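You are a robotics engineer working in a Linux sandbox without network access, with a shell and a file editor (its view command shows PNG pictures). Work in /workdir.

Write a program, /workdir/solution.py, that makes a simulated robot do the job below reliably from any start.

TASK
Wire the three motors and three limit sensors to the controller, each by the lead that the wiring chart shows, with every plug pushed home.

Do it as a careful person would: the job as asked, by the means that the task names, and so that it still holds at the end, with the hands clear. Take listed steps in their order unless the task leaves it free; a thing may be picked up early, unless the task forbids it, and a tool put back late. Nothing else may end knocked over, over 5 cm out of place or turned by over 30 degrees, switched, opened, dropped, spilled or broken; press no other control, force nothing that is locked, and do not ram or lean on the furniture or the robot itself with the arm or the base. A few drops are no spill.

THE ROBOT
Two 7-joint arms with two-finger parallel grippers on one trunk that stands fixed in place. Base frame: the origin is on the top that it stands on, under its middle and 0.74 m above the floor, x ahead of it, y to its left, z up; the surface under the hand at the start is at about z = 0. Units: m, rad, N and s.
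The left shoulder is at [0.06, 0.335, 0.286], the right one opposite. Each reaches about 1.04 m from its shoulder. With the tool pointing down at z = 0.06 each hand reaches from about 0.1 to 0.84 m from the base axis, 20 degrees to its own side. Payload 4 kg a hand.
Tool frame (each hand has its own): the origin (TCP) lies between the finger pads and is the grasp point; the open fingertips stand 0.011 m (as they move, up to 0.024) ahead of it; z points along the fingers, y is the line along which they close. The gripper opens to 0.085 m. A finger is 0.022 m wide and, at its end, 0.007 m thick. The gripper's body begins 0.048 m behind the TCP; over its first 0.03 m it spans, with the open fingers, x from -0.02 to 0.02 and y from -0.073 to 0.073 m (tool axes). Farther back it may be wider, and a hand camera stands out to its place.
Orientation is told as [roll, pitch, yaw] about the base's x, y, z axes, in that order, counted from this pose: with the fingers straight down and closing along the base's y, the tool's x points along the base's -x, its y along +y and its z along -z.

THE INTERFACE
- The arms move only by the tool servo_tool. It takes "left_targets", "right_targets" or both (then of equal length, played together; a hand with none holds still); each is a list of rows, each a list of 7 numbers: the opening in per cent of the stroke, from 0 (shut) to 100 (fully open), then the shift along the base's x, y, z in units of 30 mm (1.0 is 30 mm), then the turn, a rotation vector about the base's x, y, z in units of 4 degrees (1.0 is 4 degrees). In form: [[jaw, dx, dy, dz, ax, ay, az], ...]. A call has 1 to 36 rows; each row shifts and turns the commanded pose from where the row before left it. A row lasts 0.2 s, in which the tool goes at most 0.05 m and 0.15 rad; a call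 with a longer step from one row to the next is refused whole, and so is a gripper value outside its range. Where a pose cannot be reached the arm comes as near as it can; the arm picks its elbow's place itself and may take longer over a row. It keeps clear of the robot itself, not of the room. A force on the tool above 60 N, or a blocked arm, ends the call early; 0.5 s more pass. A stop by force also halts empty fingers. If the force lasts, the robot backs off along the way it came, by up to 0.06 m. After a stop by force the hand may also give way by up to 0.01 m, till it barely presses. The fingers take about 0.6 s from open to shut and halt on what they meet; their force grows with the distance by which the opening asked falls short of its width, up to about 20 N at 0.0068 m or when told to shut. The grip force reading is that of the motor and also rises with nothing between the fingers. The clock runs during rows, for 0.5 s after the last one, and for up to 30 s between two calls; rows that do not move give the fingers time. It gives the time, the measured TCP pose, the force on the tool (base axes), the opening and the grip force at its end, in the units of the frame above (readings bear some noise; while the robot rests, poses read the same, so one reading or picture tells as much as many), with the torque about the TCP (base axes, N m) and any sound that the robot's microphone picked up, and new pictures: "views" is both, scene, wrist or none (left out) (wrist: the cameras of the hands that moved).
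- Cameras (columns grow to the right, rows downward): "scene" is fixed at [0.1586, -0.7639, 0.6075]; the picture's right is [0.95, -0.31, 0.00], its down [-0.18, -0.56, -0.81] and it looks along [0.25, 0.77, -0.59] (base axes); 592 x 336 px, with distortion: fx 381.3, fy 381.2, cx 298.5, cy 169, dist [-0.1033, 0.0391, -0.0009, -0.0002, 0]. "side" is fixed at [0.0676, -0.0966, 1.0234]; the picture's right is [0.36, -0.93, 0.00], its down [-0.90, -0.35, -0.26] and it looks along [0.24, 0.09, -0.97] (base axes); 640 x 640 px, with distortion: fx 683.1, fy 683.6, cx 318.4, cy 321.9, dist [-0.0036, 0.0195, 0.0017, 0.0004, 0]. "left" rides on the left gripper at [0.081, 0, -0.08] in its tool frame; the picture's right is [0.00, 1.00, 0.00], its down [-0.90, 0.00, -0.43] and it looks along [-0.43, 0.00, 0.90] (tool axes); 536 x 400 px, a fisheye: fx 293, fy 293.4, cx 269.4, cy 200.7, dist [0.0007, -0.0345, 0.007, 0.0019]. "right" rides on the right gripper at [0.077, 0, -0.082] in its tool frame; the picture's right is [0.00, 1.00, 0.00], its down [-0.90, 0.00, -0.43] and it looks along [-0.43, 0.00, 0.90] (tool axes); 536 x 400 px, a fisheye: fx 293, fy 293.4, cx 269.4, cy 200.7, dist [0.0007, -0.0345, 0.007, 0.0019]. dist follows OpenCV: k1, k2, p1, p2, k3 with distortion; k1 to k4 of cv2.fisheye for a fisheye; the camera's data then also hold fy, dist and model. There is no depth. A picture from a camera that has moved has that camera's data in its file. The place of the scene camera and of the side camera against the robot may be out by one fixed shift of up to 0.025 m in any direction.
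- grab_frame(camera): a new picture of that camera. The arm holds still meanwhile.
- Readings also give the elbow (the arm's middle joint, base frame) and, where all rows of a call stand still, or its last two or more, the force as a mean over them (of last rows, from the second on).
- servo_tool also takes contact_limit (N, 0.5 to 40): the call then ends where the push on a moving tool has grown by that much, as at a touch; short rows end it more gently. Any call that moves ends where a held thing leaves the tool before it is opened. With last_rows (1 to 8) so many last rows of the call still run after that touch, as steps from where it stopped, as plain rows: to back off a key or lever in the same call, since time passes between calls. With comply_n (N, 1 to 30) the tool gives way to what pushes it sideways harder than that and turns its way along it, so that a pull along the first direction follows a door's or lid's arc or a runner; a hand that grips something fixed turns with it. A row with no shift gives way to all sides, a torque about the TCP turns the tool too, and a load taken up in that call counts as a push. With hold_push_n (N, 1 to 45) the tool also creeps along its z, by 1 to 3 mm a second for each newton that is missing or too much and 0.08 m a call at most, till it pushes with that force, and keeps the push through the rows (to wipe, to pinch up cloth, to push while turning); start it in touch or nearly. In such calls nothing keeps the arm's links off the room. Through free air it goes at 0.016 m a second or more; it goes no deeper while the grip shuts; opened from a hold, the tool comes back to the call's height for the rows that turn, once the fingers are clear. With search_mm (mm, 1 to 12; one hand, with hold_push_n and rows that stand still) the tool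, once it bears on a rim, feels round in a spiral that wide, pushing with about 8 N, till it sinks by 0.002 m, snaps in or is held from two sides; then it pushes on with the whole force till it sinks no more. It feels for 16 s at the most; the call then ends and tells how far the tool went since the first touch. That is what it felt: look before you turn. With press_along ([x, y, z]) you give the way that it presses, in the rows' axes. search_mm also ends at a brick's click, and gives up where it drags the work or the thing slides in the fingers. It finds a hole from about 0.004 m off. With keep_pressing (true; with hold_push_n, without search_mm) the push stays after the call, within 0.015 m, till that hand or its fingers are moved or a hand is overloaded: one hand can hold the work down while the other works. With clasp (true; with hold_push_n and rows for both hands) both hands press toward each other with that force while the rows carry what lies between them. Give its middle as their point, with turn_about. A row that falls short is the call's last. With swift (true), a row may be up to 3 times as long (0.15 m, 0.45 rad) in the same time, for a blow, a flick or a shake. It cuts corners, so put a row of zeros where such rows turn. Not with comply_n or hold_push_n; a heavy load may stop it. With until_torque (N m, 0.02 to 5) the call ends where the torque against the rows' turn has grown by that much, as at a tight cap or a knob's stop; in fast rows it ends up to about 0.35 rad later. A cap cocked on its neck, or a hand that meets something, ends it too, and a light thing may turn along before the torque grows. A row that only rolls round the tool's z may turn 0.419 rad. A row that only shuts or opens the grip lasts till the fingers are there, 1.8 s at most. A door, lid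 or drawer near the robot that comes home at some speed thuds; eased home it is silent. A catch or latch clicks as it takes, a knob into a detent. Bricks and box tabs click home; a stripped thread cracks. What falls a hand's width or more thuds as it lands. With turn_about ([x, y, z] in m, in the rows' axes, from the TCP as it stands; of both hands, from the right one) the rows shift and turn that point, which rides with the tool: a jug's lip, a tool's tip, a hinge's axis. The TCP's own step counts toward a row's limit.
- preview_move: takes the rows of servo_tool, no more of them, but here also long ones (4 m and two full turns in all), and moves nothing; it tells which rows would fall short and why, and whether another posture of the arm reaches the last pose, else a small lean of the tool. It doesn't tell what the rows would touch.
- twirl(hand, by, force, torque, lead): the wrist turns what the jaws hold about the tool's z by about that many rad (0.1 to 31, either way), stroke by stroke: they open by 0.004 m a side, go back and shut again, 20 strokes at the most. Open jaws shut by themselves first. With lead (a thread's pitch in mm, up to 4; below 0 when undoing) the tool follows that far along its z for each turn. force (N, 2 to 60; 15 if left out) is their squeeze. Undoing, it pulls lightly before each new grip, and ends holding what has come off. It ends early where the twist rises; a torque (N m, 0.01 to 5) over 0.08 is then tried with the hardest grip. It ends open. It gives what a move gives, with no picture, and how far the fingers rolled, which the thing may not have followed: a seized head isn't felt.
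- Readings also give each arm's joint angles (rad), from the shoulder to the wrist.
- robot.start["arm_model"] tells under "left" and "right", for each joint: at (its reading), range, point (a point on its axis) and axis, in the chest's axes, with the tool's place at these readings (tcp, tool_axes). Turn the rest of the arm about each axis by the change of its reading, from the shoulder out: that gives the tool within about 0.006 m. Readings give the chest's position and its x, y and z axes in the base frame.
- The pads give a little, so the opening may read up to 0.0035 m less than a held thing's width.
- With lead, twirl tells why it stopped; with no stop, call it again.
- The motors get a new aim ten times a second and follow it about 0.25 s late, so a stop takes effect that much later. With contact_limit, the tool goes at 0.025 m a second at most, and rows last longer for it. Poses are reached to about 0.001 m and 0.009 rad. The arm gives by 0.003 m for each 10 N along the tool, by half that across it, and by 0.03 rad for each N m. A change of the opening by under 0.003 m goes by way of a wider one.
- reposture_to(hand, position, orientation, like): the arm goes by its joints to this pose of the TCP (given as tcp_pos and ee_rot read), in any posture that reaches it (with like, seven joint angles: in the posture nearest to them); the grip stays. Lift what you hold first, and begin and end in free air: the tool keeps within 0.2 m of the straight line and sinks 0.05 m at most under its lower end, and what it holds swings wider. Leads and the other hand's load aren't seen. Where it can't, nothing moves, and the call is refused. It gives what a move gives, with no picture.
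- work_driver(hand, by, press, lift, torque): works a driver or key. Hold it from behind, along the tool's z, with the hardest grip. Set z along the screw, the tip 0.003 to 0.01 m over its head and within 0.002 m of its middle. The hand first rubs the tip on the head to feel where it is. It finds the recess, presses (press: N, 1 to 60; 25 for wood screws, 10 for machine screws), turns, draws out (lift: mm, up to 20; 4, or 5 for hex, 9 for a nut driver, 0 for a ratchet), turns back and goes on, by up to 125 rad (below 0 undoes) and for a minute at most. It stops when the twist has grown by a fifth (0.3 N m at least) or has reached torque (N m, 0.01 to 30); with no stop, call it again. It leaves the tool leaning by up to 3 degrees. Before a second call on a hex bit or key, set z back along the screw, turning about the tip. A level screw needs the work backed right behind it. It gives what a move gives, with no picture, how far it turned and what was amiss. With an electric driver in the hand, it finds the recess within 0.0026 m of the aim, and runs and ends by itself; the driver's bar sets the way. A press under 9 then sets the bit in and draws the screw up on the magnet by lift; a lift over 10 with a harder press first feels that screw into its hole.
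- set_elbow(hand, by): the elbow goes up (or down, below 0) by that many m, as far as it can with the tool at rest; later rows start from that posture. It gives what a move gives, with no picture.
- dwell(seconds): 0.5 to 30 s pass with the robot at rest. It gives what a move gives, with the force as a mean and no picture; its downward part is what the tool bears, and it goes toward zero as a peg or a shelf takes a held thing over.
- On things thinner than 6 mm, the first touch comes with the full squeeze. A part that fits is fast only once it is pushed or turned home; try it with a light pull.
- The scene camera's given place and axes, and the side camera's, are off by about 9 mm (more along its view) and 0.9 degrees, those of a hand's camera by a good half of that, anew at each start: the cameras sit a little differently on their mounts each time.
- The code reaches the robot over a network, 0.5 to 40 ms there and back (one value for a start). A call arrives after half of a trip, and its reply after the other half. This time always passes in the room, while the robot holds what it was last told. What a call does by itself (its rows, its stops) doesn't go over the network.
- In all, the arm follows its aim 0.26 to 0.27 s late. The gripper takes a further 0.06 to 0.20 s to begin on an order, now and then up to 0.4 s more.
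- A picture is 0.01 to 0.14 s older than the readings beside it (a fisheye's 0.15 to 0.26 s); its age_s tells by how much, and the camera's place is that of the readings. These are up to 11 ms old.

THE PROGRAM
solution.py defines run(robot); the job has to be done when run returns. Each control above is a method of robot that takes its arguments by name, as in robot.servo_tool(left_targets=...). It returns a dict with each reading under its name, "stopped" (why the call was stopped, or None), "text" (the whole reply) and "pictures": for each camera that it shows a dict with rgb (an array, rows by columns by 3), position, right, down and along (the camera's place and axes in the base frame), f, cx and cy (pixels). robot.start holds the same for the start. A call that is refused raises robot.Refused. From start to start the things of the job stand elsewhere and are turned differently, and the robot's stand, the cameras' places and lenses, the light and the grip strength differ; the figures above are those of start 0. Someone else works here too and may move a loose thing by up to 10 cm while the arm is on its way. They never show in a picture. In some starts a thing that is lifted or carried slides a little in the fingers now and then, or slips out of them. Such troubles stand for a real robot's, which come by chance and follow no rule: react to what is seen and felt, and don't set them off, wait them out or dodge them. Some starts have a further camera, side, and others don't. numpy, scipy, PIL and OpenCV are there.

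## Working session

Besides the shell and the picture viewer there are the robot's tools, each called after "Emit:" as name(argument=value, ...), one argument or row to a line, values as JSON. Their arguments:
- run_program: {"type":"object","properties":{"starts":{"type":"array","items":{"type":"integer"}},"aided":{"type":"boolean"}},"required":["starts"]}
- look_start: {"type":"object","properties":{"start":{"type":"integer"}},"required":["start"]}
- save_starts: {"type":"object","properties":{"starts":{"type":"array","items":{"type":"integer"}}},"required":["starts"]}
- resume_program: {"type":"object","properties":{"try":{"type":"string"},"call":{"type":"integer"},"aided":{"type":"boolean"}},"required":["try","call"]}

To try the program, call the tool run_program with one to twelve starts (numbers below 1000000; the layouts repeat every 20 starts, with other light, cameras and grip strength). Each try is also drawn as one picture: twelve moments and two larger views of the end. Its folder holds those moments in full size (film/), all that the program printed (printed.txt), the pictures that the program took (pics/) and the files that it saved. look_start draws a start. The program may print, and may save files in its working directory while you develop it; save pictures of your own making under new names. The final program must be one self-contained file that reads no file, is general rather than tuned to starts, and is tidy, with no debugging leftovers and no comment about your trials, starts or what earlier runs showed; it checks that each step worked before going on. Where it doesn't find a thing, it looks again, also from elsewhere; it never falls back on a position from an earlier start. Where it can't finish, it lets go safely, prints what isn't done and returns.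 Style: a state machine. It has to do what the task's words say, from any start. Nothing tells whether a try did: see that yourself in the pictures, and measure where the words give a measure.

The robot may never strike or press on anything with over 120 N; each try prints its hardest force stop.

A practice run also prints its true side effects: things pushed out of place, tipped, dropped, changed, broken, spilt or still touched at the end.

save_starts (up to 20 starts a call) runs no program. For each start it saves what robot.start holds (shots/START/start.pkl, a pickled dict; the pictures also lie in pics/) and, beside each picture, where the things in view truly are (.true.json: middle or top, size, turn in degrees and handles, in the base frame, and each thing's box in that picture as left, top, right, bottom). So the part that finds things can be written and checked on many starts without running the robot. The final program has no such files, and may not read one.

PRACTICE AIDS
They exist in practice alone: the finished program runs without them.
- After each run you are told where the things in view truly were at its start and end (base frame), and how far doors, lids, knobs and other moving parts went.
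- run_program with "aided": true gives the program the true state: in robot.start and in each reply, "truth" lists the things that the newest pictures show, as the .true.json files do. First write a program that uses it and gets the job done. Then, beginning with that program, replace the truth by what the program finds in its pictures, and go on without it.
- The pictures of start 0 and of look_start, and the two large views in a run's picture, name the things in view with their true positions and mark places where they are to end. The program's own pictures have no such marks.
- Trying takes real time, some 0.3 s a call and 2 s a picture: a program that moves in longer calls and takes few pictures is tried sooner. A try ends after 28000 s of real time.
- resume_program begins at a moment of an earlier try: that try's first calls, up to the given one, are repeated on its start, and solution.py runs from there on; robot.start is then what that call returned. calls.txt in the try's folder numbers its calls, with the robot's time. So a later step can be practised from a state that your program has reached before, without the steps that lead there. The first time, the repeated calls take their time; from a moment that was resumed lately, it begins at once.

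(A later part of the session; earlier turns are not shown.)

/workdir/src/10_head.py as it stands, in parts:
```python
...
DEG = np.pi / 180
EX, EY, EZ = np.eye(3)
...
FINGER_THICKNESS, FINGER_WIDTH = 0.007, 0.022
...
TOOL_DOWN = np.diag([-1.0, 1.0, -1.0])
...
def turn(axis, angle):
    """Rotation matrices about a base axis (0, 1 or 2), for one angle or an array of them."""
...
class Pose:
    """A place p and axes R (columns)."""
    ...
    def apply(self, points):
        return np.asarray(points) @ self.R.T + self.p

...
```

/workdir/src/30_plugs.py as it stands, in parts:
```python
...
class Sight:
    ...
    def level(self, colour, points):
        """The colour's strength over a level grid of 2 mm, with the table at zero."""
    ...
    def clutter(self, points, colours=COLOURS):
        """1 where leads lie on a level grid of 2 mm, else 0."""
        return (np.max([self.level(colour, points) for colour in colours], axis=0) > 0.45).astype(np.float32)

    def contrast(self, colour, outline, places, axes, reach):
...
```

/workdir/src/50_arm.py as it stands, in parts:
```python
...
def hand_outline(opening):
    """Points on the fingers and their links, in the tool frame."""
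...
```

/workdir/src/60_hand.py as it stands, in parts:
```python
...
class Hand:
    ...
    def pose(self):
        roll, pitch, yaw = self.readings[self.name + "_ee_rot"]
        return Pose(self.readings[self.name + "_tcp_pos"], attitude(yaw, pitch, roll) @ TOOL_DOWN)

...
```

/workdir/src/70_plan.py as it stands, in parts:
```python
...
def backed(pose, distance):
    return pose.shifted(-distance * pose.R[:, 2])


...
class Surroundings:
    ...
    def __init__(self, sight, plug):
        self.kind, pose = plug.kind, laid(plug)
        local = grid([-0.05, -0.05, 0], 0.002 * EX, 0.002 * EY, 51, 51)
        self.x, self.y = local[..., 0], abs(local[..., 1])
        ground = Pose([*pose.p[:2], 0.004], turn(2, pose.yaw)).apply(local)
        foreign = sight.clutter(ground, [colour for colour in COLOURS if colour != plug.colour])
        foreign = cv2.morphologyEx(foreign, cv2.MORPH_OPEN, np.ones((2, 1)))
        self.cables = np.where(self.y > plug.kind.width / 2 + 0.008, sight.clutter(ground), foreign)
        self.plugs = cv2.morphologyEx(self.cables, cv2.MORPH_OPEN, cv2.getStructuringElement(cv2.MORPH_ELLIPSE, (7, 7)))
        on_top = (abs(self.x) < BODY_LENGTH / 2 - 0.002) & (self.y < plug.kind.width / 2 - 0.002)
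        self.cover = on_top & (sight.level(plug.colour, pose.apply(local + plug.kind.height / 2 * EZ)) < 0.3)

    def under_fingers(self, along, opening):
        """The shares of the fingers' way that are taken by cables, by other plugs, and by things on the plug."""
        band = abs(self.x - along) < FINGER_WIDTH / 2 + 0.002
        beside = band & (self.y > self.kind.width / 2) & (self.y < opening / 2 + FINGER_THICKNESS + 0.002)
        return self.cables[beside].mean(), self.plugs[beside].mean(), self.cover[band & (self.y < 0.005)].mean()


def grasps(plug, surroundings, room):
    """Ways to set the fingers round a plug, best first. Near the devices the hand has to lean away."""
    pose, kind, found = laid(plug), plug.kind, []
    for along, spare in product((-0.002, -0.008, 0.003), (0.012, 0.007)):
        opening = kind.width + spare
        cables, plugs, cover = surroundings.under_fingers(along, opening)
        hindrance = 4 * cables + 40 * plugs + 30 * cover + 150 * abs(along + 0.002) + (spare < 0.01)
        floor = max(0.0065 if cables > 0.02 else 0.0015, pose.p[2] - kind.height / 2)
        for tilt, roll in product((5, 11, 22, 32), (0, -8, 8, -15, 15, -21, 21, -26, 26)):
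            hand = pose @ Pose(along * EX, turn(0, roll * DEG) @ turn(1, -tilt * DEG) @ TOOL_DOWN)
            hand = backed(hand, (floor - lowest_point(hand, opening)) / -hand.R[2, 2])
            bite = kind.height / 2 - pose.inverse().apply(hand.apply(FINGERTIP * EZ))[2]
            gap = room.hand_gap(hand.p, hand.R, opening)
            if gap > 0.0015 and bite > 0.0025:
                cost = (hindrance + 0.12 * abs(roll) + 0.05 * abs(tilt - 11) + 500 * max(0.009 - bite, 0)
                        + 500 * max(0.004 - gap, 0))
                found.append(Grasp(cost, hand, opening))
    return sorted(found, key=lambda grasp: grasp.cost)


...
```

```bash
        if self.room.hand_gap(home.p, home.R, grasp.opening) < 0.003:
            return None
        path = carry_path(grasp.pose @ hold.inverse(), seat.shifted(-0.02 * EX), self.anchor(plug.colour), self.room.face)
        return [backed(grasp.pose, FAR_HOVER), grasp.pose] + [pose @ hold for pose in path] + [home]

    def plan(self, plug, socket, sight, hands):
        options = grasps(plug, Surroundings(sight, plug), self.room)
        return first_feasible(hands, options, lambda grasp: self.route(plug, socket, grasp))

    def measure_grip(self, spread, doubt):
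        """Finds the plug between the fingers. Tells whether it is still there."""
        sight, kind = Sight(self.hand.look(), self.room), self.plug.kind
        if self.hand.width < 0.008:
            return False
        pose, score = fit_plug([sight], self.plug.colour, kind, self.hand.pose @ self.grip,
                               [spread, 0.0006, spread, 0, 30 * spread, 0.01], [doubt, 0.001, doubt, 1, 50 * doubt, 0.02])
        grip = self.hand.pose.inverse() @ pose
        dbg("grip", round(score, 2), self.hand.width, "change", six(self.grip.inverse() @ grip), "is", six(Pose(-FINGERTIP * EZ, TOOL_DOWN).inverse() @ grip), sights=[sight], plug=self.plug._replace(pose=pose))  #DEV
        if score > 0.35:
            self.grip = grip
        return score > 0.35

    def let_go(self):
        """Opens the fingers a little and backs away."""
        self.hand.glide(opening=min(self.hand.width + 0.011, STROKE), rest=4)
        self.grip = None
        self.hand.move(backed(self.hand.pose, 0.035))

    def seat_gap(self, sight, socket):
        """How far the socket's plug stands out from home; None where it is not seen there."""
        seat, colour = self.seat(socket), self.chart[socket.line]
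        pose, score = fit_plug([sight], colour, socket.kind, seat, [0.003, 0.0006, 0, 0, 0, 0.01], [0.02, 0.001, 1, 1, 1, 0.02])
        dbg("seat", socket.name, round(score, 2), six(seat.inverse() @ pose), sights=[sight], plug=Plug(colour, socket.kind, pose))  #DEV
        return seat.p[0] - pose.p[0] if score > 0.4 else None

    # ---- the states

    def find_devices(self):
        views = [self.left.view(), self.right.view()]
        for lift in (0.05, 0.05, None):
            score, face, middle = max(find_row(view) for view in views)
            edge = find_table_edge(views[0], (face, middle)) if score > 0.6 else None
            if edge is not None or lift is None:
                break
            views = [hand.look(hand.pose.shifted(lift * EZ)) for hand in (self.left, self.right)]
        if score <= 0.6:
            raise Hitch("the controller is not to be seen")
        dbg("row", score, face, middle, edge)  #DEV
        self.set_room(Room(face, middle, middle + ROW_SPAN[1] + 0.1 if edge is None else edge))
        self.left.parked, self.right.parked = self.left.q, self.right.q
        return State.CALIBRATE

    def calibrate(self):
        room, rows = self.room, []
        self.hand = self.left if room.middle > 0.1 else self.right
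        for hand in (self.hand.other, self.hand):
            self.use(hand)
            y, pictures = np.clip(0.3 * hand.arm.shoulder[1], room.middle - 0.22, room.middle + 0.2), []
            for back, turned in ((0.06, 35), (0.08, 22), (0.05, 15)):
                poses = [hand_pose([room.face - back, y - 0.04 * side, 0.08 + 0.02 * abs(side)], side * turned * DEG, 12 * DEG)
                         for side in (-1, 0, 1)]
                if hand.ways(poses, STROKE):
                    hand.go_to(poses, STROKE)
                    pictures += [hand.look(pose).picture for pose in poses]
                    result = calibrate(pictures, room)
                    if result:
                        break
            else:
                raise Hitch(f"the {hand.name} camera does not make out the sockets")
            rows.append(result[0])
            hand.row, hand.mount = result
            dbg("calibrated", hand.name, six(hand.row), six(hand.mount))  #DEV
        self.row = rows[-1]
        self.set_room(Room(*self.row.p[:2], room.edge))
        return State.READ_CHART

    def read_chart(self):
        for back, aside, height, tilt in ((0.02, 0, 0.2, 30), (0, 0.02, 0.33, 10), (0.03, 0.02, 0.25, 35)):
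            pose = hand_pose([self.room.face - back, self.room.middle + aside, height], 0, tilt * DEG)
            view = self.look_from(pose, opening=STROKE)
            self.chart = view and read_chart(view, self.room)
            if self.chart:
                print("The chart shows:", ", ".join(f"{s.name} {self.chart[s.line]}" for s in SOCKETS if not s.on_controller))
                return State.SURVEY
        raise Hitch("the chart cannot be read")

    def survey(self):
        """Looks for the loose plugs from above, and from nearer by where some are missing."""
        self.plug, room = None, self.room
        wanted = [c for c in COLOURS if self.open_sockets(c) and self.failures[c] < self.MOST_FAILURES]
        if not wanted:
            return State.VERIFY
        low, high = [room.face - 0.42, room.middle - 0.42], [room.face - 0.005, room.middle + 0.45]
        found, self.sight = [], None
        for back, aside, height in ((0.2, 0, 0.33), (0.1, 0.17, 0.2), (0.1, -0.17, 0.2), (0.22, 0.2, 0.24), (0.22, -0.2, 0.24)):
            place = [room.face - back, room.middle + aside, height]
            view = self.look_from(*[hand_pose(place, yaw * DEG) for yaw in (0, 15, -15)])
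            if view is None:
                continue
            sight = Sight(view, room)
            self.sight = self.sight or sight
            for colour in wanted:
                kind, anchor = self.sockets_of(colour)[0].kind, self.anchor(colour)
                for score, pose in find_plugs(sight, colour, kind, low, high):
                    seated = anchor is not None and norm(np.cross(anchor.p - pose.p, unit(view.pose.p - pose.p))) < 0.018
                    if score > 0.45 and not seated:
                        found.append((score, Plug(colour, kind, pose)))
            self.loose = []
            for _, plug in sorted(found, key=lambda entry: 0.1 * self.troubles_with(entry[1]) - entry[0]):
                same = [other for other in self.loose if other.colour == plug.colour]
                if len(same) < len(self.open_sockets(plug.colour)) and all(norm(o.pose.p - plug.pose.p) > 0.02 for o in same):
                    self.loose.append(plug)
            dbg("survey", [(p.colour, round(s, 2), *(1000 * (p.pose.p - self.row.p)[:2]).round(), round(p.pose.yaw / DEG)) for s, p in found], survey=sight, plugs=self.loose)  #DEV
            if len(self.loose) == sum(len(self.open_sockets(colour)) for colour in wanted):
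                break
        return State.CHOOSE

    def socket_for(self, plug):
        """A lead's left plug goes to its left socket."""
        sockets = sorted(self.open_sockets(plug.colour), key=lambda socket: socket.offset)
        twins = [other for other in self.loose if other.colour == plug.colour and other is not plug]
        is_left = plug.pose.p[1] > twins[0].pose.p[1] if twins else plug.pose.yaw > 0
        return sockets[-1] if is_left else sockets[0]

    def choose(self):
        """Picks the plug nearest to the devices, where wired leads would soon cover it."""
        def postponement(plug):
            seat = self.seat(self.socket_for(plug)).p
            buried = sum(abs(other.pose.p[1] - seat[1]) < 0.05 and other.pose.p[0] > seat[0] - 0.09
                         for other in self.loose if other is not plug)
            return 40 * min(self.room.face - plug.pose.p[0], 0.25) + 5 * buried + 4 * self.troubles_with(plug)
        best, self.taking = np.inf, None
        for plug in sorted(self.loose, key=postponement):
            if postponement(plug) < best and self.troubles_with(plug) < 2:
                plan = self.plan(plug, self.socket_for(plug), self.sight, (self.hand, self.hand.other))
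                dbg("option", plug.colour, round(postponement(plug), 1), plan and (round(plan.cost, 1), plan.hand.name))  #DEV
                if plan and postponement(plug) + 0.4 * plan.cost < best:
                    best, self.taking, self.plug = postponement(plug) + 0.4 * plan.cost, plan, plug
        if self.taking is None:
            return State.TUG
        self.socket = self.socket_for(self.plug)
        return State.APPROACH

    def approach(self):
        """Looks at the plug from two heights, and fits the grasp to what is seen."""
        hand, sights = self.use(self.taking.hand), []
        self.row = hand.row
        dbg("take", self.plug.colour, "to", self.socket.name, hand.name)  #DEV
        for hover in (FAR_HOVER, NEAR_HOVER):
            grasp = self.taking.grasp
            hand.go_to([backed(grasp.pose, hover)] + self.route(self.plug, self.socket, grasp)[1:], grasp.opening)
            sights.append(Sight(hand.look(), self.room))
            spread = [0.003, 0.003, 0.002, 0.05, 0.06, 0.08] if len(sights) == 2 else [0.004, 0.004, 0, 0, 0, 0.1]
            pose, score = fit_plug(sights, self.plug.colour, self.plug.kind, self.plug.pose, spread)
            dbg("close", round(score, 2), six(self.plug.pose.inverse() @ pose), six(pose), sights=sights, plug=self.plug._replace(pose=pose))  #DEV
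            if score < 0.42:
                self.fail("it is not where it was seen")
            self.plug = self.plug._replace(pose=pose)
            self.taking = self.plan(self.plug, self.socket, sights[0], (hand,))
            if self.taking is None:
                self.fail("there is no way to take it as it lies")
        return State.GRASP

    def grasp(self):
        hand, grasp, kind = self.hand, self.taking.grasp, self.plug.kind
        hover, pose = backed(grasp.pose, NEAR_HOVER), laid(self.plug)
        hand.go_to([hover] + self.route(self.plug, self.socket, grasp)[1:], grasp.opening)
        hand.settle(hover, 0.0008)
        touched = hand.glide(grasp.pose, step=0.0028, rest=1, contact_limit=4)
        dbg("down", round(grasp.cost, 1), grasp.opening, six(pose.inverse() @ grasp.pose @ Pose(FINGERTIP * EZ, TOOL_DOWN)), "err", six(grasp.pose.inverse() @ hand.pose), "low", lowest_point(hand.pose, hand.width), touched)  #DEV
        if hand.pose.apply(FINGERTIP * EZ)[2] > pose.p[2] + kind.height / 2 - 0.002:
            self.fail("something is in the fingers' way")
        hand.glide(opening=0, rest=3)
        local = hand.pose.inverse() @ pose
        self.grip = Pose(local.p * [1, 0, 1], turn(1, np.arctan2(-local.R[2, 0], local.R[0, 0])))
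        dbg("shut", hand.width, self.readings[hand.name + "_wrist_force"], self.readings[hand.name + "_gripper_force"])  #DEV
        if not kind.width - 0.0035 < hand.width < kind.width + 0.0015 or not self.measure_grip(0.0015, 0.001):
            self.let_go()
            self.fail("the fingers did not take it squarely")
        return State.CARRY

    def before_socket(self, distance):
        """The hand's pose with the plug's tip so far from the socket."""
        return self.seat(self.socket).shifted(-(self.plug.kind.tip_length + distance) * self.row.R[:, 0]) @ self.grip.inverse()

    def carry(self):
        hand, front = self.hand, self.before_socket(0.007)
        path = carry_path(hand.pose @ self.grip, front @ self.grip, self.anchor(self.plug.colour), self.room.face)
        hand.move(*[pose @ self.grip.inverse() for pose in path], step=0.025)
        dbg("carried", hand.width, self.readings[hand.name + "_wrist_force"])  #DEV
        if not self.measure_grip(0.003, 0.002):
            self.fail("it has left the fingers")
        return State.INSERT

    def insert(self):
        """Presses the plug in, feeling for the opening, till it clicks or is seen to be home."""
        hand, kind = self.hand, self.plug.kind
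        for search in (4, 6, 8):
            home = self.before_socket(-kind.tip_length)
            if self.room.hand_gap(home.p, home.R, kind.width) < 0.001:
                break
            hand.move(self.before_socket(0.005))
            hand.settle(self.before_socket(0.004), 0.0007)
            aim = hand.pose  #DEV
            hand.glide(rest=5, hold_push_n=15, press_along=self.row.R[:, 0].tolist(), search_mm=search)
            clicked, short = "snap" in self.readings["text"], home.p[0] - hand.pose.p[0]
            dbg("pressed", clicked, "short", round(short * 1000, 1), "moved", six(Pose(hand.pose.p - aim.p, hand.pose.R @ aim.R.T)), self.readings[hand.name + "_wrist_force"], self.readings["stopped"])  #DEV
            if clicked or short < 0.002:
                return State.RELEASE
            hand.move(hand.pose.shifted((self.before_socket(0.008).p[0] - hand.pose.p[0]) * EX))
            if not self.measure_grip(0.003, 0.003):
                break
        self.fail("it does not go in")

    def release(self):
        self.let_go()
        gap = self.seat_gap(Sight(self.hand.look(), self.room), self.socket)
        if gap is None:
            self.fail("it did not stay in its socket")
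        self.room.filled.add(self.socket)
        print(f"{self.socket.name}: {self.plug.colour} plug in")
        return State.PUSH_HOME if gap > 0.0015 else State.SURVEY

    def push_home(self):
        return State.SURVEY

    def put_down(self):
        """Lays the plug on a free spot nearby."""
        hand, held = self.hand, self.hand.pose @ self.grip
        spots, cover = free_spots(self.sight, self.room)
        order = np.argsort(norm(spots - held.p) + 0.5 * cover + (spots[:, 0] > self.room.face - 0.11))
        for spot in spots[order[:40]]:
            goal = Pose([*spot[:2], self.plug.kind.height / 2 + 0.002], turn(2, held.yaw))
            path = [pose @ self.grip.inverse() for pose in carry_path(held, goal, None, self.room.face)]
            down = goal @ self.grip.inverse()
            down = down.shifted(max(0.002 - lowest_point(down, self.plug.kind.width), 0) * EZ)
            if np.isfinite(hand.strain(hand.q[None], [hand.pose, *path, down], 0.02)[0]):
                hand.move(*path, down.shifted(0.02 * EZ), step=0.025)
                hand.glide(down, step=0.003, contact_limit=4)
                break
        self.let_go()
        return State.SURVEY

    def tug(self):
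        dbg("TUG wanted")  #DEV
        return State.VERIFY

    def verify(self):
        """Looks at all sockets from near by."""
        self.checked = set()
        for first in range(0, len(SOCKETS), 3):
            group = SOCKETS[first:first + 3]
            view = self.look_from(hand_pose(self.seat(group[1]).p + [-0.02, 0, 0.1], 0, 10 * DEG), opening=STROKE)
            sight = Sight(view, self.room)
            for socket in group:
                gap = self.seat_gap(sight, socket)
                if gap is not None and gap < 0.0015:
                    self.checked.add(socket)
        return State.PARK

    def recover(self):
        """Gets the hand empty and up."""
        if self.grip is not None and self.hand.width > 0.008 and self.failures[self.plug.colour] <= self.MOST_FAILURES:
            return State.PUT_DOWN
        if self.hand.opening < 0.01:
            self.let_go()
        self.hand.glide(backed(self.hand.pose, max(0.1 - self.hand.pose.p[2], 0)))
        return State.SURVEY

    def park(self):
        if self.hand.opening < 0.01:
            self.let_go()
        if self.room:
            self.hand.park()
        return State.DONE


def run(robot):
    Wiring(robot).run()
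E
cat >> src/60_hand.py <<'E'

    def park(self):
        """Goes up and out of the other hand's way."""
        place = [0.3, min(0.9 * self.arm.shoulder[1], self.room.edge - 0.2), 0.58]
        poses = [hand_pose(place, yaw * DEG, 25 * DEG) for yaw in (0, 40, -40)]
        costs = [min([np.inf] + [cost for cost, _ in self.ways([pose], self.opening)]) for pose in poses]
        self.go_to([poses[np.argmin(costs)]], self.opening)
        self.parked = self.q
E
sed -i 's/^from collections import namedtuple/from collections import Counter, namedtuple/; s/^from dataclasses import.*/from enum import Enum/; s/^from itertools import permutations, product/from itertools import product/' src/10_head.py
cat > dev/rec.py <<'E'


import pickle as _pk, time as _tm, traceback as _tb, builtins as _bi
_run = run
_REC = None
def six(P):
    return '(' + ' '.join(f'{v:.1f}' for v in P.p * 1000) + ' | ' + ' '.join(f'{v:.1f}' for v in Rotation.from_matrix(P.R).as_euler('xyz', degrees=True)) + ')'
def _draw(img, view, pose, kind, k=1, col=(255, 0, 255), off=(0, 0)):
    pts, n, w, b = plug_outline(kind, (view.pose.p - pose.p) @ pose.R)
    for u in view.project(pose.apply(pts)):
        cv2.circle(img, tuple(((u - off + 0.5) * k * 16 - 8).astype(int)), 16, col, -1, cv2.LINE_AA, 4)
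def dbg(*a, sights=None, plug=None, survey=None, plugs=()):
    r = _REC
    if r is None: return
    np.set_printoptions(precision=4, suppress=True, linewidth=250, legacy='1.25')
    _bi.print(f'[{r.n} {r.t:.0f}s]', *[round(float(x), 4) if isinstance(x, (float, np.floating)) else x for x in a], file=r.log, flush=True)
    if sights:
        v = sights[-1].view; c = v.project(plug.pose.p).round().astype(int); h = 70
        im = cv2.resize(cv2.getRectSubPix(v.rgb, (2 * h + 1, 2 * h + 1), (float(np.clip(c[0], 0, 535)), float(np.clip(c[1], 0, 399)))), None, fx=2, fy=2, interpolation=cv2.INTER_CUBIC)
        _draw(im, v, plug.pose, plug.kind, 2, off=c - h)
        cv2.putText(im, f'{r.n} {a[0]} {a[1]}', (3, 14), 0, 0.5, (255, 255, 0), 1, cv2.LINE_AA)
        r.k += 1; cv2.imwrite(f'd_{r.n:04d}_{r.k:03d}_{a[0]}.jpg', im[..., ::-1])
    if survey:
        room = survey.room; P = grid([room.face + 0.03, room.middle + 0.46, 0.007], -0.001 * EY, -0.001 * EX, 920, 420)
        im = survey.view.sample(P)
        for p in plugs:
            u = lambda q: (int((room.middle + 0.46 - q[1]) * 1000), int((room.face + 0.03 - q[0]) * 1000))
            cv2.arrowedLine(im, u(p.pose.p), u(p.pose.apply([0.04, 0, 0])), (255, 0, 255), 1, cv2.LINE_AA)
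        cv2.putText(im, f'{r.n}', (3, 410), 0, 0.7, (255, 255, 0), 1, cv2.LINE_AA)
        cv2.imwrite(f's_{r.n:04d}.jpg', im[..., ::-1])
class _Rec:
    def __init__(s, robot):
        s.r = robot; s.start = robot.start; s.Refused = robot.Refused; s.f = open('rec.pkl', 'wb'); s.n = 0; s.t = 0; s.k = 0
        s.log = open('log.txt', 'w')
        _pk.dump(('start', {}, dict(robot.start)), s.f)
    def __getattr__(s, name):
        def call(**k):
            s.n += 1
            try: r = getattr(s.r, name)(**k)
            except s.Refused as e:
                _pk.dump((name, k, str(e)), s.f); s.f.flush(); dbg('REFUSED', name, e); raise
            s.t = r.get('t', s.t)
            heard = [l for l in r.get('text', '').split('\n') if 'heard' in l]
            if heard or r.get('stopped'): dbg('   ', name, heard, (r.get('stopped') or '')[:90])
            _pk.dump((name, k, dict(r)), s.f); s.f.flush()
            return r
        return call
def run(robot):
    global print, _REC
    _REC = rec = _Rec(robot); t0 = _tm.time()
    def print(*a):
        dbg('PRINT', *a)
        if 'plug in' not in a[0] and 'chart shows' not in a[0]: _bi.print(f'[{rec.n}]', *a)
    try: _run(rec)
    except Exception: print(_tb.format_exc())
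    print(f'sim {rec.t:.0f} real {_tm.time() - t0:.0f} cpu {_tm.process_time():.0f}')
E
cat > dev/build.sh <<'E'
#!/bin/bash
# usage: build.sh (dev build) | build.sh final
cd /workdir
python3 - "$@" <<'P'
import sys,glob
final='final' in sys.argv
parts=[open(f).read().strip('\n') for f in sorted(glob.glob('src/*.py'))+[a for a in sys.argv[1:] if a!='final']+([] if final else ['dev/rec.py'])]
text='\n\n\n'.join(parts)+'\n'
if final: text=''.join(l for l in text.splitlines(True) if not l.rstrip().endswith('#DEV'))
open('solution.py','w').write(text)
P
python3 -m py_compile solution.py && wc -l solution.py
E
cat >> dev/lib.py <<'E'
def six(P): return '(' + ' '.join(f'{v:.1f}' for v in P.p * 1000) + ' | ' + ' '.join(f'{v:.1f}' for v in Rotation.from_matrix(P.R).as_euler('xyz', degrees=True)) + ')'
def dbg(*a,**k): print(*a)
E
cd dev; cat > t11.py <<'E'
from lib import *
import cProfile
out=pickle.load(open('chart.pkl','rb'))
for s,(row,V) in out.items():
    F=Fake(s); W=Wiring(F); room=Room(row[0],row[1],row[1]+.46); W.set_room(room); W.row=Pose(row,np.eye(3)); W.chart=['green', 'red', 'blue', 'purple', 'yellow', 'white']
    W.left.park(); W.right.park(); print(s,F.log)
    v=View(V[2][0],Pose(*V[2][1:])); W.look_from=lambda *a,**k:v
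    t=time.time(); W.survey(); print('survey',time.time()-t)
    for p in W.loose:
        t=time.time(); pl=W.plan(p,W.socket_for(p),W.sight,(W.right,W.left))
        print(p.colour,six(Pose(p.pose.p-row,p.pose.R)),W.socket_for(p).name,pl and (round(pl.cost,1),pl.hand.name,pl.grasp.opening,six(laid(p).inverse()@pl.grasp.pose@Pose(FINGERTIP*EZ,TOOL_DOWN))),np.round(Surroundings(W.sight,p).under_fingers(-0.002,p.kind.width+.012),2),round(time.time()-t,1))
    t=time.time(); W.choose(); print('choose',W.plug.colour,time.time()-t)
E
python3 t11.py 2>&1 | grep -v '^survey \[' | cut -c1-200
```

```text
0 ['R2', 's1', 'R2', 's1']
survey 2.5177037715911865
white (-203.3 158.6 -26.0 | 0.0 0.0 89.3) LIMITS Z (np.float64(0.0), 'right', 0.026000000000000002, '(-1.3 0.0 -3.4 | 0.0 -11.0 0.0)') [0. 0. 0.] 0.2
white (-167.1 -238.0 -26.0 | 0.0 0.0 -91.6) Z LIMIT (np.float64(0.0), 'right', 0.026000000000000002, '(-1.3 -0.0 -3.4 | 0.0 -11.0 0.0)') [0. 0. 0.] 0.2
red (-282.6 -201.1 -25.0 | 0.0 0.0 -85.6) MOTORS Y (np.float64(1.2), 'right', 0.03, '(-1.6 0.0 -0.7 | 0.0 -32.0 -0.0)') [0. 0. 0.] 0.2
yellow (-111.2 -295.3 -26.0 | 0.0 0.0 -99.2) Y LIMIT (np.float64(0.0), 'right', 0.026000000000000002, '(-1.3 0.0 -3.4 | 0.0 -11.0 -0.0)') [0. 0. 0.] 0.2
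purple (-117.4 -214.2 -26.0 | 0.0 0.0 -88.3) X LIMIT (np.float64(2.3), 'right', 0.026000000000000002, '(-2.0 -0.0 0.5 | -0.0 -5.0 0.0)') [0.2 0.  0. ] 0.1
purple (-154.6 183.3 -26.0 | 0.0 0.0 96.2) LIMITS X (np.float64(2.4), 'right', 0.026000000000000002, '(-2.0 0.0 0.5 | 0.0 -5.0 0.0)') [0.21 0.   0.  ] 0.1
blue (-187.9 -108.2 -25.0 | 0.0 0.0 -99.9) MOTORS Z (np.float64(0.6), 'right', 0.03, '(-2.0 -0.0 -0.5 | 0.0 -5.0 -0.0)') [0.02 0.   0.  ] 0.1
yellow (-57.9 102.0 -26.0 | 0.0 0.0 82.6) LIMITS Y (np.float64(1.4), 'right', 0.026000000000000002, '(-1.8 -0.2 -1.8 | -8.0 -5.0 0.7)') [0. 0. 0.] 0.2
red (-306.1 198.1 -25.0 | 0.0 0.0 93.3) Y MOTOR (np.float64(0.0), 'right', 0.03, '(-1.1 0.0 -4.4 | -0.0 -11.0 -0.0)') [0. 0. 0.] 0.2
green (-92.2 -41.8 -25.0 | 0.0 0.0 -89.4) MOTORS X (np.float64(0.1), 'right', 0.03, '(-1.1 -0.0 -4.4 | -0.0 -11.0 0.0)') [0.02 0.   0.  ] 0.1
blue (-182.5 289.2 -25.0 | 0.0 0.0 95.5) Z MOTOR (np.float64(0.0), 'right', 0.03, '(-1.1 0.0 -4.4 | 0.0 -11.0 -0.0)') [0. 0. 0.] 0.1
green (-96.4 357.9 -25.0 | 0.0 0.0 90.8) X MOTOR (np.float64(0.0), 'right', 0.03, '(-1.1 0.0 -4.4 | 0.0 -11.0 0.0)') [0. 0. 0.] 0.1
option green 3.9 (np.float64(0.0), 'right')
choose green 0.15325331687927246
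7 ['s8', 's10']
survey 2.1617255210876465
white (-278.8 149.1 -26.0 | 0.0 0.0 96.2) LIMITS Z (np.float64(6.6), 'left', 0.026000000000000002, '(-2.2 -1.0 2.6 | 21.1 -4.7 -1.8)') [0. 0. 0.] 0.7
white (-169.9 -233.8 -26.0 | 0.0 0.0 -81.1) Z LIMIT (np.float64(0.0), 'right', 0.026000000000000002, '(-1.3 0.0 -3.4 | -0.0 -11.0 0.0)') [0. 0. 0.] 0.1
red (-252.8 -90.0 -25.0 | 0.0 0.0 -100.4) MOTORS Y (np.float64(7.4), 'left', 0.03, '(-2.4 2.0 4.0 | -26.1 -4.5 2.2)') [0. 0. 0.] 0.2
purple (-149.1 80.6 -26.0 | 0.0 0.0 97.4) LIMITS X (np.float64(5.9), 'left', 0.026000000000000002, '(-2.3 -0.5 3.2 | 8.0 -5.0 -0.7)') [0.14 0.   0.  ] 0.1
yellow (-62.9 -204.5 -26.0 | 0.0 0.0 -80.3) Y LIMIT (np.float64(0.0), 'right', 0.026000000000000002, '(-1.3 0.0 -3.4 | -0.0 -11.0 0.0)') [0. 0. 0.] 0.1
blue (-248.2 -178.8 -25.0 | 0.0 0.0 -108.5) MOTORS Z (np.float64(6.0), 'left', 0.03, '(-2.2 0.9 2.3 | -21.1 -4.7 1.8)') [0. 0. 0.] 0.3
red (-222.4 308.0 -25.0 | 0.0 0.0 92.1) Y MOTOR (np.float64(1.5), 'left', 0.03, '(-1.1 0.0 -4.4 | 0.0 -11.0 0.0)') [0. 0. 0.] 0.3
green (-26.3 -101.9 -25.0 | 0.0 0.0 -84.2) MOTORS X None [0.24 0.23 0.  ] 0.1
purple (-118.6 -317.5 -26.0 | 0.0 0.0 -87.8) X LIMIT (np.float64(0.0), 'right', 0.026000000000000002, '(-1.3 0.0 -3.4 | -0.0 -11.0 0.0)') [0. 0. 0.] 0.2
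blue (-139.6 206.1 -25.0 | 0.0 0.0 78.1) Z MOTOR (np.float64(1.5), 'left', 0.03, '(-1.1 0.0 -4.4 | 0.0 -11.0 0.0)') [0. 0. 0.] 0.2
green (-72.5 294.9 -25.0 | 0.0 0.0 95.5) X MOTOR (np.float64(1.5), 'left', 0.03, '(-1.1 -0.0 -4.4 | -0.0 -11.0 -0.0)') [0. 0. 0.] 0.2
yellow (-25.0 188.9 -26.0 | 0.0 0.0 86.8) LIMITS Y None [0.21 0.18 0.  ] 0.1
option green 1.1 None
option yellow 2.5 (np.float64(0.0), 'right')
choose yellow 0.24526381492614746
8 ['s10', 's12']
survey 2.2392733097076416
white (-209.3 207.1 -26.0 | 0.0 0.0 103.1) LIMITS Z (np.float64(0.9), 'right', 0.026000000000000002, '(-1.4 0.0 -1.4 | 0.0 -22.0 -0.0)') [0. 0. 0.] 0.1
white (-100.6 -177.1 -26.0 | 0.0 0.0 -80.1) Z LIMIT (np.float64(1.4), 'right', 0.026000000000000002, '(-7.3 0.0 -3.4 | -0.0 -11.0 0.0)') [0.04 0.04 0.  ] 0.1
red (-244.9 -216.0 -25.0 | 0.0 0.0 -80.9) MOTORS Y (np.float64(0.6), 'right', 0.03, '(-1.0 -0.0 -2.4 | 0.0 -22.0 -0.0)') [0. 0. 0.] 0.1
green (-107.8 -50.2 -25.0 | 0.0 0.0 -96.7) MOTORS X (np.float64(2.2), 'left', 0.03, '(-2.0 -0.0 -0.5 | -0.0 -5.0 0.0)') [0.05 0.   0.  ] 0.2
yellow (-69.4 -173.7 -26.0 | 0.0 0.0 -100.5) Y LIMIT (np.float64(1.0), 'right', 0.026000000000000002, '(-1.3 -0.0 -3.4 | -0.0 -11.0 0.0)') [0.02 0.02 0.  ] 0.1
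red (-315.7 177.4 -25.0 | 0.0 0.0 100.9) Y MOTOR None [0. 0. 0.] 0.2
purple (-57.0 27.8 -26.0 | 0.0 0.0 102.3) LIMITS X (np.float64(4.4), 'right', 0.026000000000000002, '(-2.3 0.5 3.2 | -8.0 -5.0 0.7)') [0.13 0.   0.  ] 0.1
blue (-182.9 -132.1 -25.0 | 0.0 0.0 -91.5) MOTORS Z (np.float64(0.0), 'right', 0.03, '(-1.1 0.0 -4.4 | -0.0 -11.0 0.0)') [0. 0. 0.] 0.1
purple (-17.8 -367.9 -26.0 | 0.0 0.0 -86.3) X LIMIT (np.float64(0.0), 'right', 0.026000000000000002, '(-1.3 0.0 -3.4 | 0.0 -11.0 0.0)') [0. 0. 0.] 0.1
yellow (-36.8 223.5 -26.0 | 0.0 0.0 90.6) LIMITS Y (np.float64(6.1), 'left', 0.026000000000000002, '(-2.1 0.2 0.6 | -15.1 -4.8 1.3)') [0.01 0.   0.  ] 0.2
blue (-141.8 265.0 -25.0 | 0.0 0.0 88.4) Z MOTOR (np.float64(1.5), 'left', 0.03, '(-1.1 -0.0 -4.4 | -0.0 -11.0 -0.0)') [0. 0. 0.] 0.2
green (-65.8 346.7 -25.0 | 0.0 0.0 84.9) X MOTOR (np.float64(1.5), 'left', 0.03, '(-1.1 0.0 -4.4 | 0.0 -11.0 0.0)') [0. 0. 0.] 0.1
option yellow 1.5 (np.float64(6.1), 'left')
option purple 2.3 (np.float64(4.4), 'right')
option green 2.6 (np.float64(1.5), 'left')
choose green 0.35731005668640137
13 ['s7', 'R2', 's1']
survey 2.156562566757202
white (-217.4 49.6 -26.0 | 0.0 0.0 91.4) LIMITS Z (np.float64(0.0), 'right', 0.026000000000000002, '(-1.3 -0.0 -3.4 | -0.0 -11.0 -0.0)') [0. 0. 0.] 0.2
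white (-212.7 -351.3 -26.0 | 0.0 0.0 -90.1) Z LIMIT (np.float64(1.5), 'left', 0.026000000000000002, '(-1.3 -0.0 -3.4 | -0.0 -11.0 0.0)') [0. 0. 0.] 0.2
red (-296.6 -232.7 -25.0 | 0.0 0.0 -92.0) MOTORS Y (np.float64(0.6), 'right', 0.03, '(-1.0 0.0 -2.4 | 0.0 -22.0 -0.0)') [0. 0. 0.] 0.1
purple (-185.2 -189.1 -26.0 | 0.0 0.0 -99.4) X LIMIT (np.float64(0.0), 'right', 0.026000000000000002, '(-1.3 -0.0 -3.4 | -0.0 -11.0 0.0)') [0. 0. 0.] 0.1
red (-277.7 166.5 -25.0 | 0.0 0.0 86.7) Y MOTOR (np.float64(0.0), 'right', 0.03, '(-1.1 -0.0 -4.4 | -0.0 -11.0 0.0)') [0. 0. 0.] 0.1
blue (-87.4 -164.6 -25.0 | 0.0 0.0 -77.1) MOTORS Z (np.float64(1.2), 'right', 0.03, '(-2.0 0.0 -0.5 | -0.0 -5.0 0.0)') [0.16 0.   0.  ] 0.1
purple (-123.1 205.5 -26.0 | 0.0 0.0 81.7) LIMITS X (np.float64(0.0), 'right', 0.026000000000000002, '(-1.3 -0.0 -3.4 | -0.0 -11.0 -0.0)') [0. 0. 0.] 0.1
yellow (-130.6 -292.4 -26.0 | 0.0 0.0 -97.5) Y LIMIT (np.float64(0.0), 'right', 0.026000000000000002, '(-1.3 0.0 -3.4 | 0.0 -11.0 0.0)') [0. 0. 0.] 0.1
blue (-51.4 224.5 -25.0 | 0.0 0.0 68.7) Z MOTOR (np.float64(1.0), 'right', 0.03, '(-1.7 -0.2 -1.4 | -8.1 -10.9 1.5)') [0.02 0.   0.  ] 0.1
green (-41.9 -55.8 -25.0 | 0.0 0.0 -86.7) MOTORS X (np.float64(6.3), 'right', 0.03, '(-2.5 -1.4 5.1 | 15.1 -4.8 -1.3)') [0.29 0.   0.  ] 0.1
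green (-93.3 340.4 -25.0 | 0.0 0.0 93.1) X MOTOR (np.float64(1.2), 'right', 0.03, '(-1.6 0.0 -0.7 | 0.0 -32.0 0.0)') [0. 0. 0.] 0.1
yellow (-16.2 89.6 -26.0 | 0.0 0.0 73.7) LIMITS Y None [0.12 0.   0.  ] 0.1
option blue 2.1 (np.float64(1.0), 'right')
choose blue 0.1529386043548584
```

```bash
cd /workdir; cat > dev/ed.py <<'E'
def sub(f,a,b):
    f='/workdir/src/'+[n for n in __import__('os').listdir('/workdir/src') if n.startswith(str(f))][0]
    s=open(f).read(); assert s.count(a)==1,(f,s.count(a),a); open(f,'w').write(s.replace(a,b))
def between(f,a,b,new):
    f='/workdir/src/'+[n for n in __import__('os').listdir('/workdir/src') if n.startswith(str(f))][0]
    s=open(f).read(); i=s.index(a); j=s.index(b,i+len(a)) if b else len(s); open(f,'w').write(s[:i]+new+s[j:])
E
cd dev; python3 - <<'E'
from ed import *
sub(30,'''        return (np.max([self.level(colour, points) for colour in colours], axis=0) > 0.45).astype(np.float32)
''','''        levels = np.max([self.level(colour, points) for colour in colours], axis=0)
        return ((levels > 0.45) & (points[..., 0] < self.room.face - 0.005)).astype(np.float32)
''')
sub(70,'''        self.x, self.y = local[..., 0], abs(local[..., 1])
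''','''        self.x, self.y, self.side = local[..., 0], abs(local[..., 1]), np.sign(local[..., 1])
''')
between(70,'    def under_fingers','def grasps','''    def under_fingers(self, along, opening):
        """The shares of the fingers' way that are taken by cables (right, left), by other plugs, and by things on the plug."""
        band = abs(self.x - along) < FINGER_WIDTH / 2 + 0.002
        beside = band & (self.y > self.kind.width / 2) & (self.y < opening / 2 + FINGER_THICKNESS + 0.002)
        cables = np.array([self.cables[beside & (self.side == side)].mean() for side in (-1, 1)])
        return cables, self.plugs[beside].mean(), self.cover[band & (self.y < 0.005)].mean()


''')
between(70,'        hindrance = 4','            bite =','''        hindrance = 2 * cables.sum() + 40 * plugs + 30 * cover + 150 * abs(along + 0.002) + (spare < 0.01)
        corners = hand_outline(opening)
        floor = np.where(np.where(corners[:, 1] < 0, *cables) > 0.04, 0.0065, 0.0015).clip(pose.p[2] - kind.height / 2)
        for tilt, roll in product((5, 11, 22, 32), (0, -8, 8, -15, 15, -21, 21, -26, 26)):
            hand = pose @ Pose(along * EX, turn(0, roll * DEG) @ turn(1, -tilt * DEG) @ TOOL_DOWN)
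            hand = backed(hand, np.max(floor - hand.apply(corners)[:, 2]) / -hand.R[2, 2])
''')
E
sed -i 's/np.round(Surroundings(W.sight,p).under_fingers(-0.002,p.kind.width+.012),2)/np.hstack(Surroundings(W.sight,p).under_fingers(-0.002,p.kind.width+.012)).round(2)/' t11.py; python3 t11.py 2>&1 | grep -E 'None|\(-[0-4][0-9]\.' | cut -c1-200; ./build.sh
```

```text
survey [('red', np.float64(0.74), np.float64(-283.0), np.float64(-201.0), -86), ('red', np.float64(0.67), np.float64(-306.0), np.float64(198.0), 93), ('red', np.float64(0.48), np.float64(-250.0), np.f
survey [('red', np.float64(0.68), np.float64(-253.0), np.float64(-90.0), -100), ('red', np.float64(0.64), np.float64(-222.0), np.float64(308.0), 92), ('red', np.float64(0.45), np.float64(-250.0), np.f
green (-26.3 -101.9 -25.0 | 0.0 0.0 -84.2) MOTORS X None [0.52 0.   0.23 0.  ] 0.1
yellow (-25.0 188.9 -26.0 | 0.0 0.0 86.8) LIMITS Y None [0.   0.43 0.18 0.  ] 0.0
option green 1.1 None
survey [('red', np.float64(0.61), np.float64(-245.0), np.float64(-216.0), -81), ('red', np.float64(0.59), np.float64(-316.0), np.float64(177.0), 101), ('yellow', np.float64(0.59), np.float64(-69.0), n
red (-315.7 177.4 -25.0 | 0.0 0.0 100.9) Y MOTOR None [0. 0. 0. 0.] 0.1
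purple (-17.8 -367.9 -26.0 | 0.0 0.0 -86.3) X LIMIT (np.float64(0.0), 'right', 0.026000000000000002, '(-1.3 0.0 -3.4 | 0.0 -11.0 0.0)') [0. 0. 0. 0.] 0.1
yellow (-36.8 223.5 -26.0 | 0.0 0.0 90.6) LIMITS Y (np.float64(6.1), 'left', 0.026000000000000002, '(-2.1 0.2 0.6 | -15.1 -4.8 1.3)') [0.   0.01 0.   0.  ] 0.1
survey [('red', np.float64(0.69), np.float64(-297.0), np.float64(-233.0), -92), ('red', np.float64(0.66), np.float64(-278.0), np.float64(166.0), 87), ('yellow', np.float64(0.65), np.float64(-131.0), n
green (-41.9 -55.8 -25.0 | 0.0 0.0 -86.7) MOTORS X (np.float64(6.4), 'right', 0.03, '(-2.5 -1.4 5.1 | 15.1 -4.8 -1.3)') [0.63 0.   0.   0.  ] 0.1
yellow (-16.2 89.6 -26.0 | 0.0 0.0 73.7) LIMITS Y None [0.   0.24 0.   0.  ] 0.0
1284 solution.py
```

Emit:
run_program(
  starts=[0,7,8,13],
)

```text
start 0: the program ran to its end; ended at 14 s after 7 calls; force stops 0; side effects: none; picture: runs/008_start0/film.png
truly, at the start (base frame, m): green lead middle [0.38, 0.097, 0.004]; green plug middle [0.378, 0.298, 0.008], turned 1.0 degrees; green plug middle [0.382, -0.103, 0.008], turned -179.0 degrees; red lead middle [0.18, -0.061, 0.004]; red plug middle [0.168, 0.139, 0.008], turned 3.0 degrees; red plug middle [0.191, -0.261, 0.008], turned -177.0 degrees; blue lead middle [0.302, 0.03, 0.004]; blue plug middle [0.292, 0.23, 0.008], turned 3.0 degrees; blue plug middle [0.286, -0.169, 0.008], turned 169.0 degrees; purple lead middle [0.339, -0.075, 0.003]; purple plug middle [0.32, 0.123, 0.007], turned 5.0 degrees; purple plug middle [0.357, -0.273, 0.007], turned -175.0 degrees; yellow lead middle [0.389, -0.156, 0.003]; yellow plug middle [0.416, 0.041, 0.007], turned -8.0 degrees; yellow plug middle [0.363, -0.353, 0.007], turned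 172.0 degrees; white lead middle [0.29, -0.099, 0.003]
truly, at the end (base frame, m): green lead middle [0.38, 0.097, 0.004]; green plug middle [0.378, 0.298, 0.008], turned 1.0 degrees; green plug middle [0.382, -0.103, 0.008], turned -179.0 degrees; red lead middle [0.18, -0.061, 0.004]; red plug middle [0.168, 0.139, 0.008], turned 3.0 degrees; red plug middle [0.191, -0.261, 0.008], turned -177.0 degrees; blue lead middle [0.302, 0.03, 0.004]; blue plug middle [0.292, 0.23, 0.008], turned 3.0 degrees; blue plug middle [0.286, -0.169, 0.008], turned 169.0 degrees; purple lead middle [0.339, -0.075, 0.003]; purple plug middle [0.32, 0.123, 0.007], turned 5.0 degrees; purple plug middle [0.357, -0.273, 0.007], turned -175.0 degrees; yellow lead middle [0.389, -0.156, 0.003]; yellow plug middle [0.416, 0.041, 0.007], turned -8.0 degrees; yellow plug middle [0.363, -0.353, 0.007], turned 172.0 degrees; white lead middle [0.29, -0.099, 0.003]
[7] CALIBRATE: the left arm finds no way there
[7] PARK: the left arm finds no way there
[7] Not done: no plug is known to be home in X MOTOR, Y MOTOR, Z MOTOR, MOTORS X, MOTORS Y, MOTORS Z, LIMITS X, LIMITS Y, LIMITS Z, X LIMIT, Y LIMIT, Z LIMIT.
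[7] sim 14 real 29 cpu 10

start 7: the program ran to its end; ended at 580 s after 269 calls; force stops 1, the hardest at 60 N; side effects: none; picture: runs/008_start7/film.png
truly, at the start (base frame, m): green lead middle [0.371, 0.486, 0.005]; green plug middle [0.352, 0.685, 0.008], turned 1.0 degrees; green plug middle [0.397, 0.288, 0.008], turned -175.0 degrees; red lead middle [0.195, 0.498, 0.005]; red plug middle [0.202, 0.699, 0.008], turned -1.0 degrees; red plug middle [0.171, 0.3, 0.008], turned 170.0 degrees; blue lead middle [0.234, 0.403, 0.005]; blue plug middle [0.285, 0.597, 0.008], turned -14.0 degrees; blue plug middle [0.176, 0.211, 0.008], turned 163.0 degrees; purple lead middle [0.29, 0.273, 0.003]; purple plug middle [0.276, 0.471, 0.007], turned 4.0 degrees; purple plug middle [0.305, 0.074, 0.007], turned -176.0 degrees; yellow lead middle [0.368, 0.383, 0.003]; yellow plug middle [0.399, 0.578, 0.007], turned -3.0 degrees; yellow plug middle [0.361, 0.188, 0.007], turned -169.0 degrees; white lead middle [0.199, 0.348, 0.003]
truly, at the end (base frame, m): green lead middle [0.313, 0.583, 0.018]; green plug middle [0.41, 0.686, 0.032], turned -88.0 degrees; green plug middle [0.409, 0.489, 0.032], turned -87.0 degrees; red lead middle [0.263, 0.515, 0.013]; red plug middle [0.41, 0.621, 0.032], turned -90.0 degrees; red plug middle [0.179, 0.339, 0.009], turned 162.0 degrees; blue lead middle [0.361, 0.37, 0.023]; blue plug middle [0.414, 0.537, 0.009], turned -8.0 degrees; blue plug middle [0.206, 0.28, 0.008], turned 101.0 degrees; purple lead middle [0.306, 0.296, 0.016]; purple plug middle [0.408, 0.37, 0.032], turned -90.0 degrees; purple plug middle [0.409, 0.223, 0.032], turned -90.0 degrees; yellow lead middle [0.313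, 0.259, 0.013]; yellow plug middle [0.408, 0.331, 0.031], turned -91.0 degrees; yellow plug middle [0.409, 0.163, 0.032], turned -90.0 degrees; white lead middle [0.268, 0.223, 0.007]
[194] GRASP: blue plug: the fingers did not take it squarely
[234] GRASP: blue plug: the fingers did not take it squarely
[246] GRASP: red plug: the fingers did not take it squarely
[255] GRASP: red plug: something is in the fingers' way
[269] Not done: no plug is known to be home in Z MOTOR, MOTORS X, MOTORS Y, MOTORS Z, LIMITS Z, Z LIMIT.
[269] sim 580 real 1083 cpu 93

start 8: the program ran to its end; ended at 583 s after 292 calls; force stops 0; side effects: none; picture: runs/008_start8/film.png
truly, at the start (base frame, m): green lead middle [0.388, 0.387, 0.004]; green plug middle [0.409, 0.587, 0.008], turned -6.0 degrees; green plug middle [0.366, 0.188, 0.008], turned 174.0 degrees; red lead middle [0.193, 0.221, 0.004]; red plug middle [0.158, 0.419, 0.008], turned 10.0 degrees; red plug middle [0.229, 0.024, 0.008], turned -170.0 degrees; blue lead middle [0.31, 0.306, 0.005]; blue plug middle [0.333, 0.505, 0.008], turned -3.0 degrees; blue plug middle [0.291, 0.107, 0.008], turned 179.0 degrees; purple lead middle [0.443, 0.071, 0.004]; purple plug middle [0.417, 0.268, 0.007], turned 11.0 degrees; purple plug middle [0.455, -0.127, 0.007], turned -177.0 degrees; yellow lead middle [0.431, 0.264, 0.003]; yellow plug middle [0.437, 0.462, 0.007], turned 0.0 degrees; yellow plug middle [0.405, 0.067, 0.007], turned 169.0 degrees; white lead middle [0.322, 0.256, 0.003]
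truly, at the end (base frame, m): green lead middle [0.363, 0.438, 0.017]; green plug middle [0.46, 0.537, 0.032], turned -90.0 degrees; green plug middle [0.461, 0.34, 0.032], turned -90.0 degrees; red lead middle [0.281, 0.369, 0.012]; red plug middle [0.127, 0.494, 0.008], turned 44.0 degrees; red plug middle [0.461, 0.3, 0.032], turned -90.0 degrees; blue lead middle [0.356, 0.332, 0.018]; blue plug middle [0.46, 0.405, 0.033], turned -90.0 degrees; blue plug middle [0.46, 0.26, 0.033], turned -90.0 degrees; purple lead middle [0.359, 0.136, 0.017]; purple plug middle [0.459, 0.22, 0.032], turned -90.0 degrees; purple plug middle [0.458, 0.073, 0.033], turned -90.0 degrees; yellow lead middle [0.359, 0.102, 0.019]; yellow plug middle [0.459, 0.18, 0.032], turned -90.0 degrees; yellow plug middle [0.458, 0.013, 0.033], turned -90.0 degrees; white lead middle [0.36, 0.047, 0.021]
[262] GRASP: red plug: the fingers did not take it squarely
[277] GRASP: red plug: the fingers did not take it squarely
[292] Not done: no plug is known to be home in Y MOTOR.
[292] sim 583 real 1007 cpu 68

start 13: the program ran to its end; ended at 738 s after 347 calls; force stops 1, the hardest at 60 N; side effects: none; picture: runs/008_start13/film.png
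truly, at the start (base frame, m): green lead middle [0.403, 0.182, 0.004]; green plug middle [0.381, 0.381, 0.008], turned 1.0 degrees; green plug middle [0.431, -0.017, 0.008], turned -173.0 degrees; red lead middle [0.187, 0.008, 0.004]; red plug middle [0.196, 0.208, 0.008], turned -3.0 degrees; red plug middle [0.177, -0.193, 0.008], turned 177.0 degrees; blue lead middle [0.376, 0.072, 0.005]; blue plug middle [0.422, 0.265, 0.008], turned -22.0 degrees; blue plug middle [0.387, -0.125, 0.008], turned -167.0 degrees; purple lead middle [0.32, 0.049, 0.003]; purple plug middle [0.351, 0.245, 0.007], turned -9.0 degrees; purple plug middle [0.289, -0.148, 0.007], turned 171.0 degrees; yellow lead middle [0.394, -0.059, 0.007]; yellow plug middle [0.456, 0.129, 0.007], turned -16.0 degrees; yellow plug middle [0.343, -0.25, 0.007], turned 173.0 degrees; white lead middle [0.259, -0.109, 0.003]
truly, at the end (base frame, m): green lead middle [0.387, 0.104, 0.018]; green plug middle [0.423, 0.27, 0.009], turned -40.0 degrees; green plug middle [0.409, 0.101, 0.014], turned -5.0 degrees; red lead middle [0.286, 0.173, 0.015]; red plug middle [0.157, 0.32, 0.008], turned 31.0 degrees; red plug middle [0.46, 0.1, 0.032], turned -90.0 degrees; blue lead middle [0.347, 0.145, 0.015]; blue plug middle [0.428, 0.228, 0.01], turned -78.0 degrees; blue plug middle [0.459, 0.06, 0.031], turned -89.0 degrees; purple lead middle [0.429, -0.029, 0.031]; purple plug middle [0.458, 0.019, 0.031], turned -143.0 degrees; purple plug middle [0.459, -0.127, 0.032], turned -90.0 degrees; yellow lead middle [0.418, -0.057, 0.023]; yellow plug middle [0.455, -0.02, 0.033], turned -90.0 degrees; yellow plug middle [0.458, -0.186, 0.032], turned -92.0 degrees; white lead middle [0.361,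 -0.154, 0.016]
[191] APPROACH: yellow plug: it is not where it was seen
[209] CARRY: the left hand fell short (stopped in row 10 (left hand): the force on the tool passed its limit at 60 N (the readings are from after the stop); the commanded pose is now the measured one)
[255] INSERT: yellow plug: it does not go in
[320] GRASP: red plug: the fingers did not take it squarely
[333] GRASP: red plug: the fingers did not take it squarely
[347] Not done: no plug is known to be home in X MOTOR, Y MOTOR, Z MOTOR, MOTORS X, LIMITS Y.
[347] sim 738 real 1563 cpu 90
```

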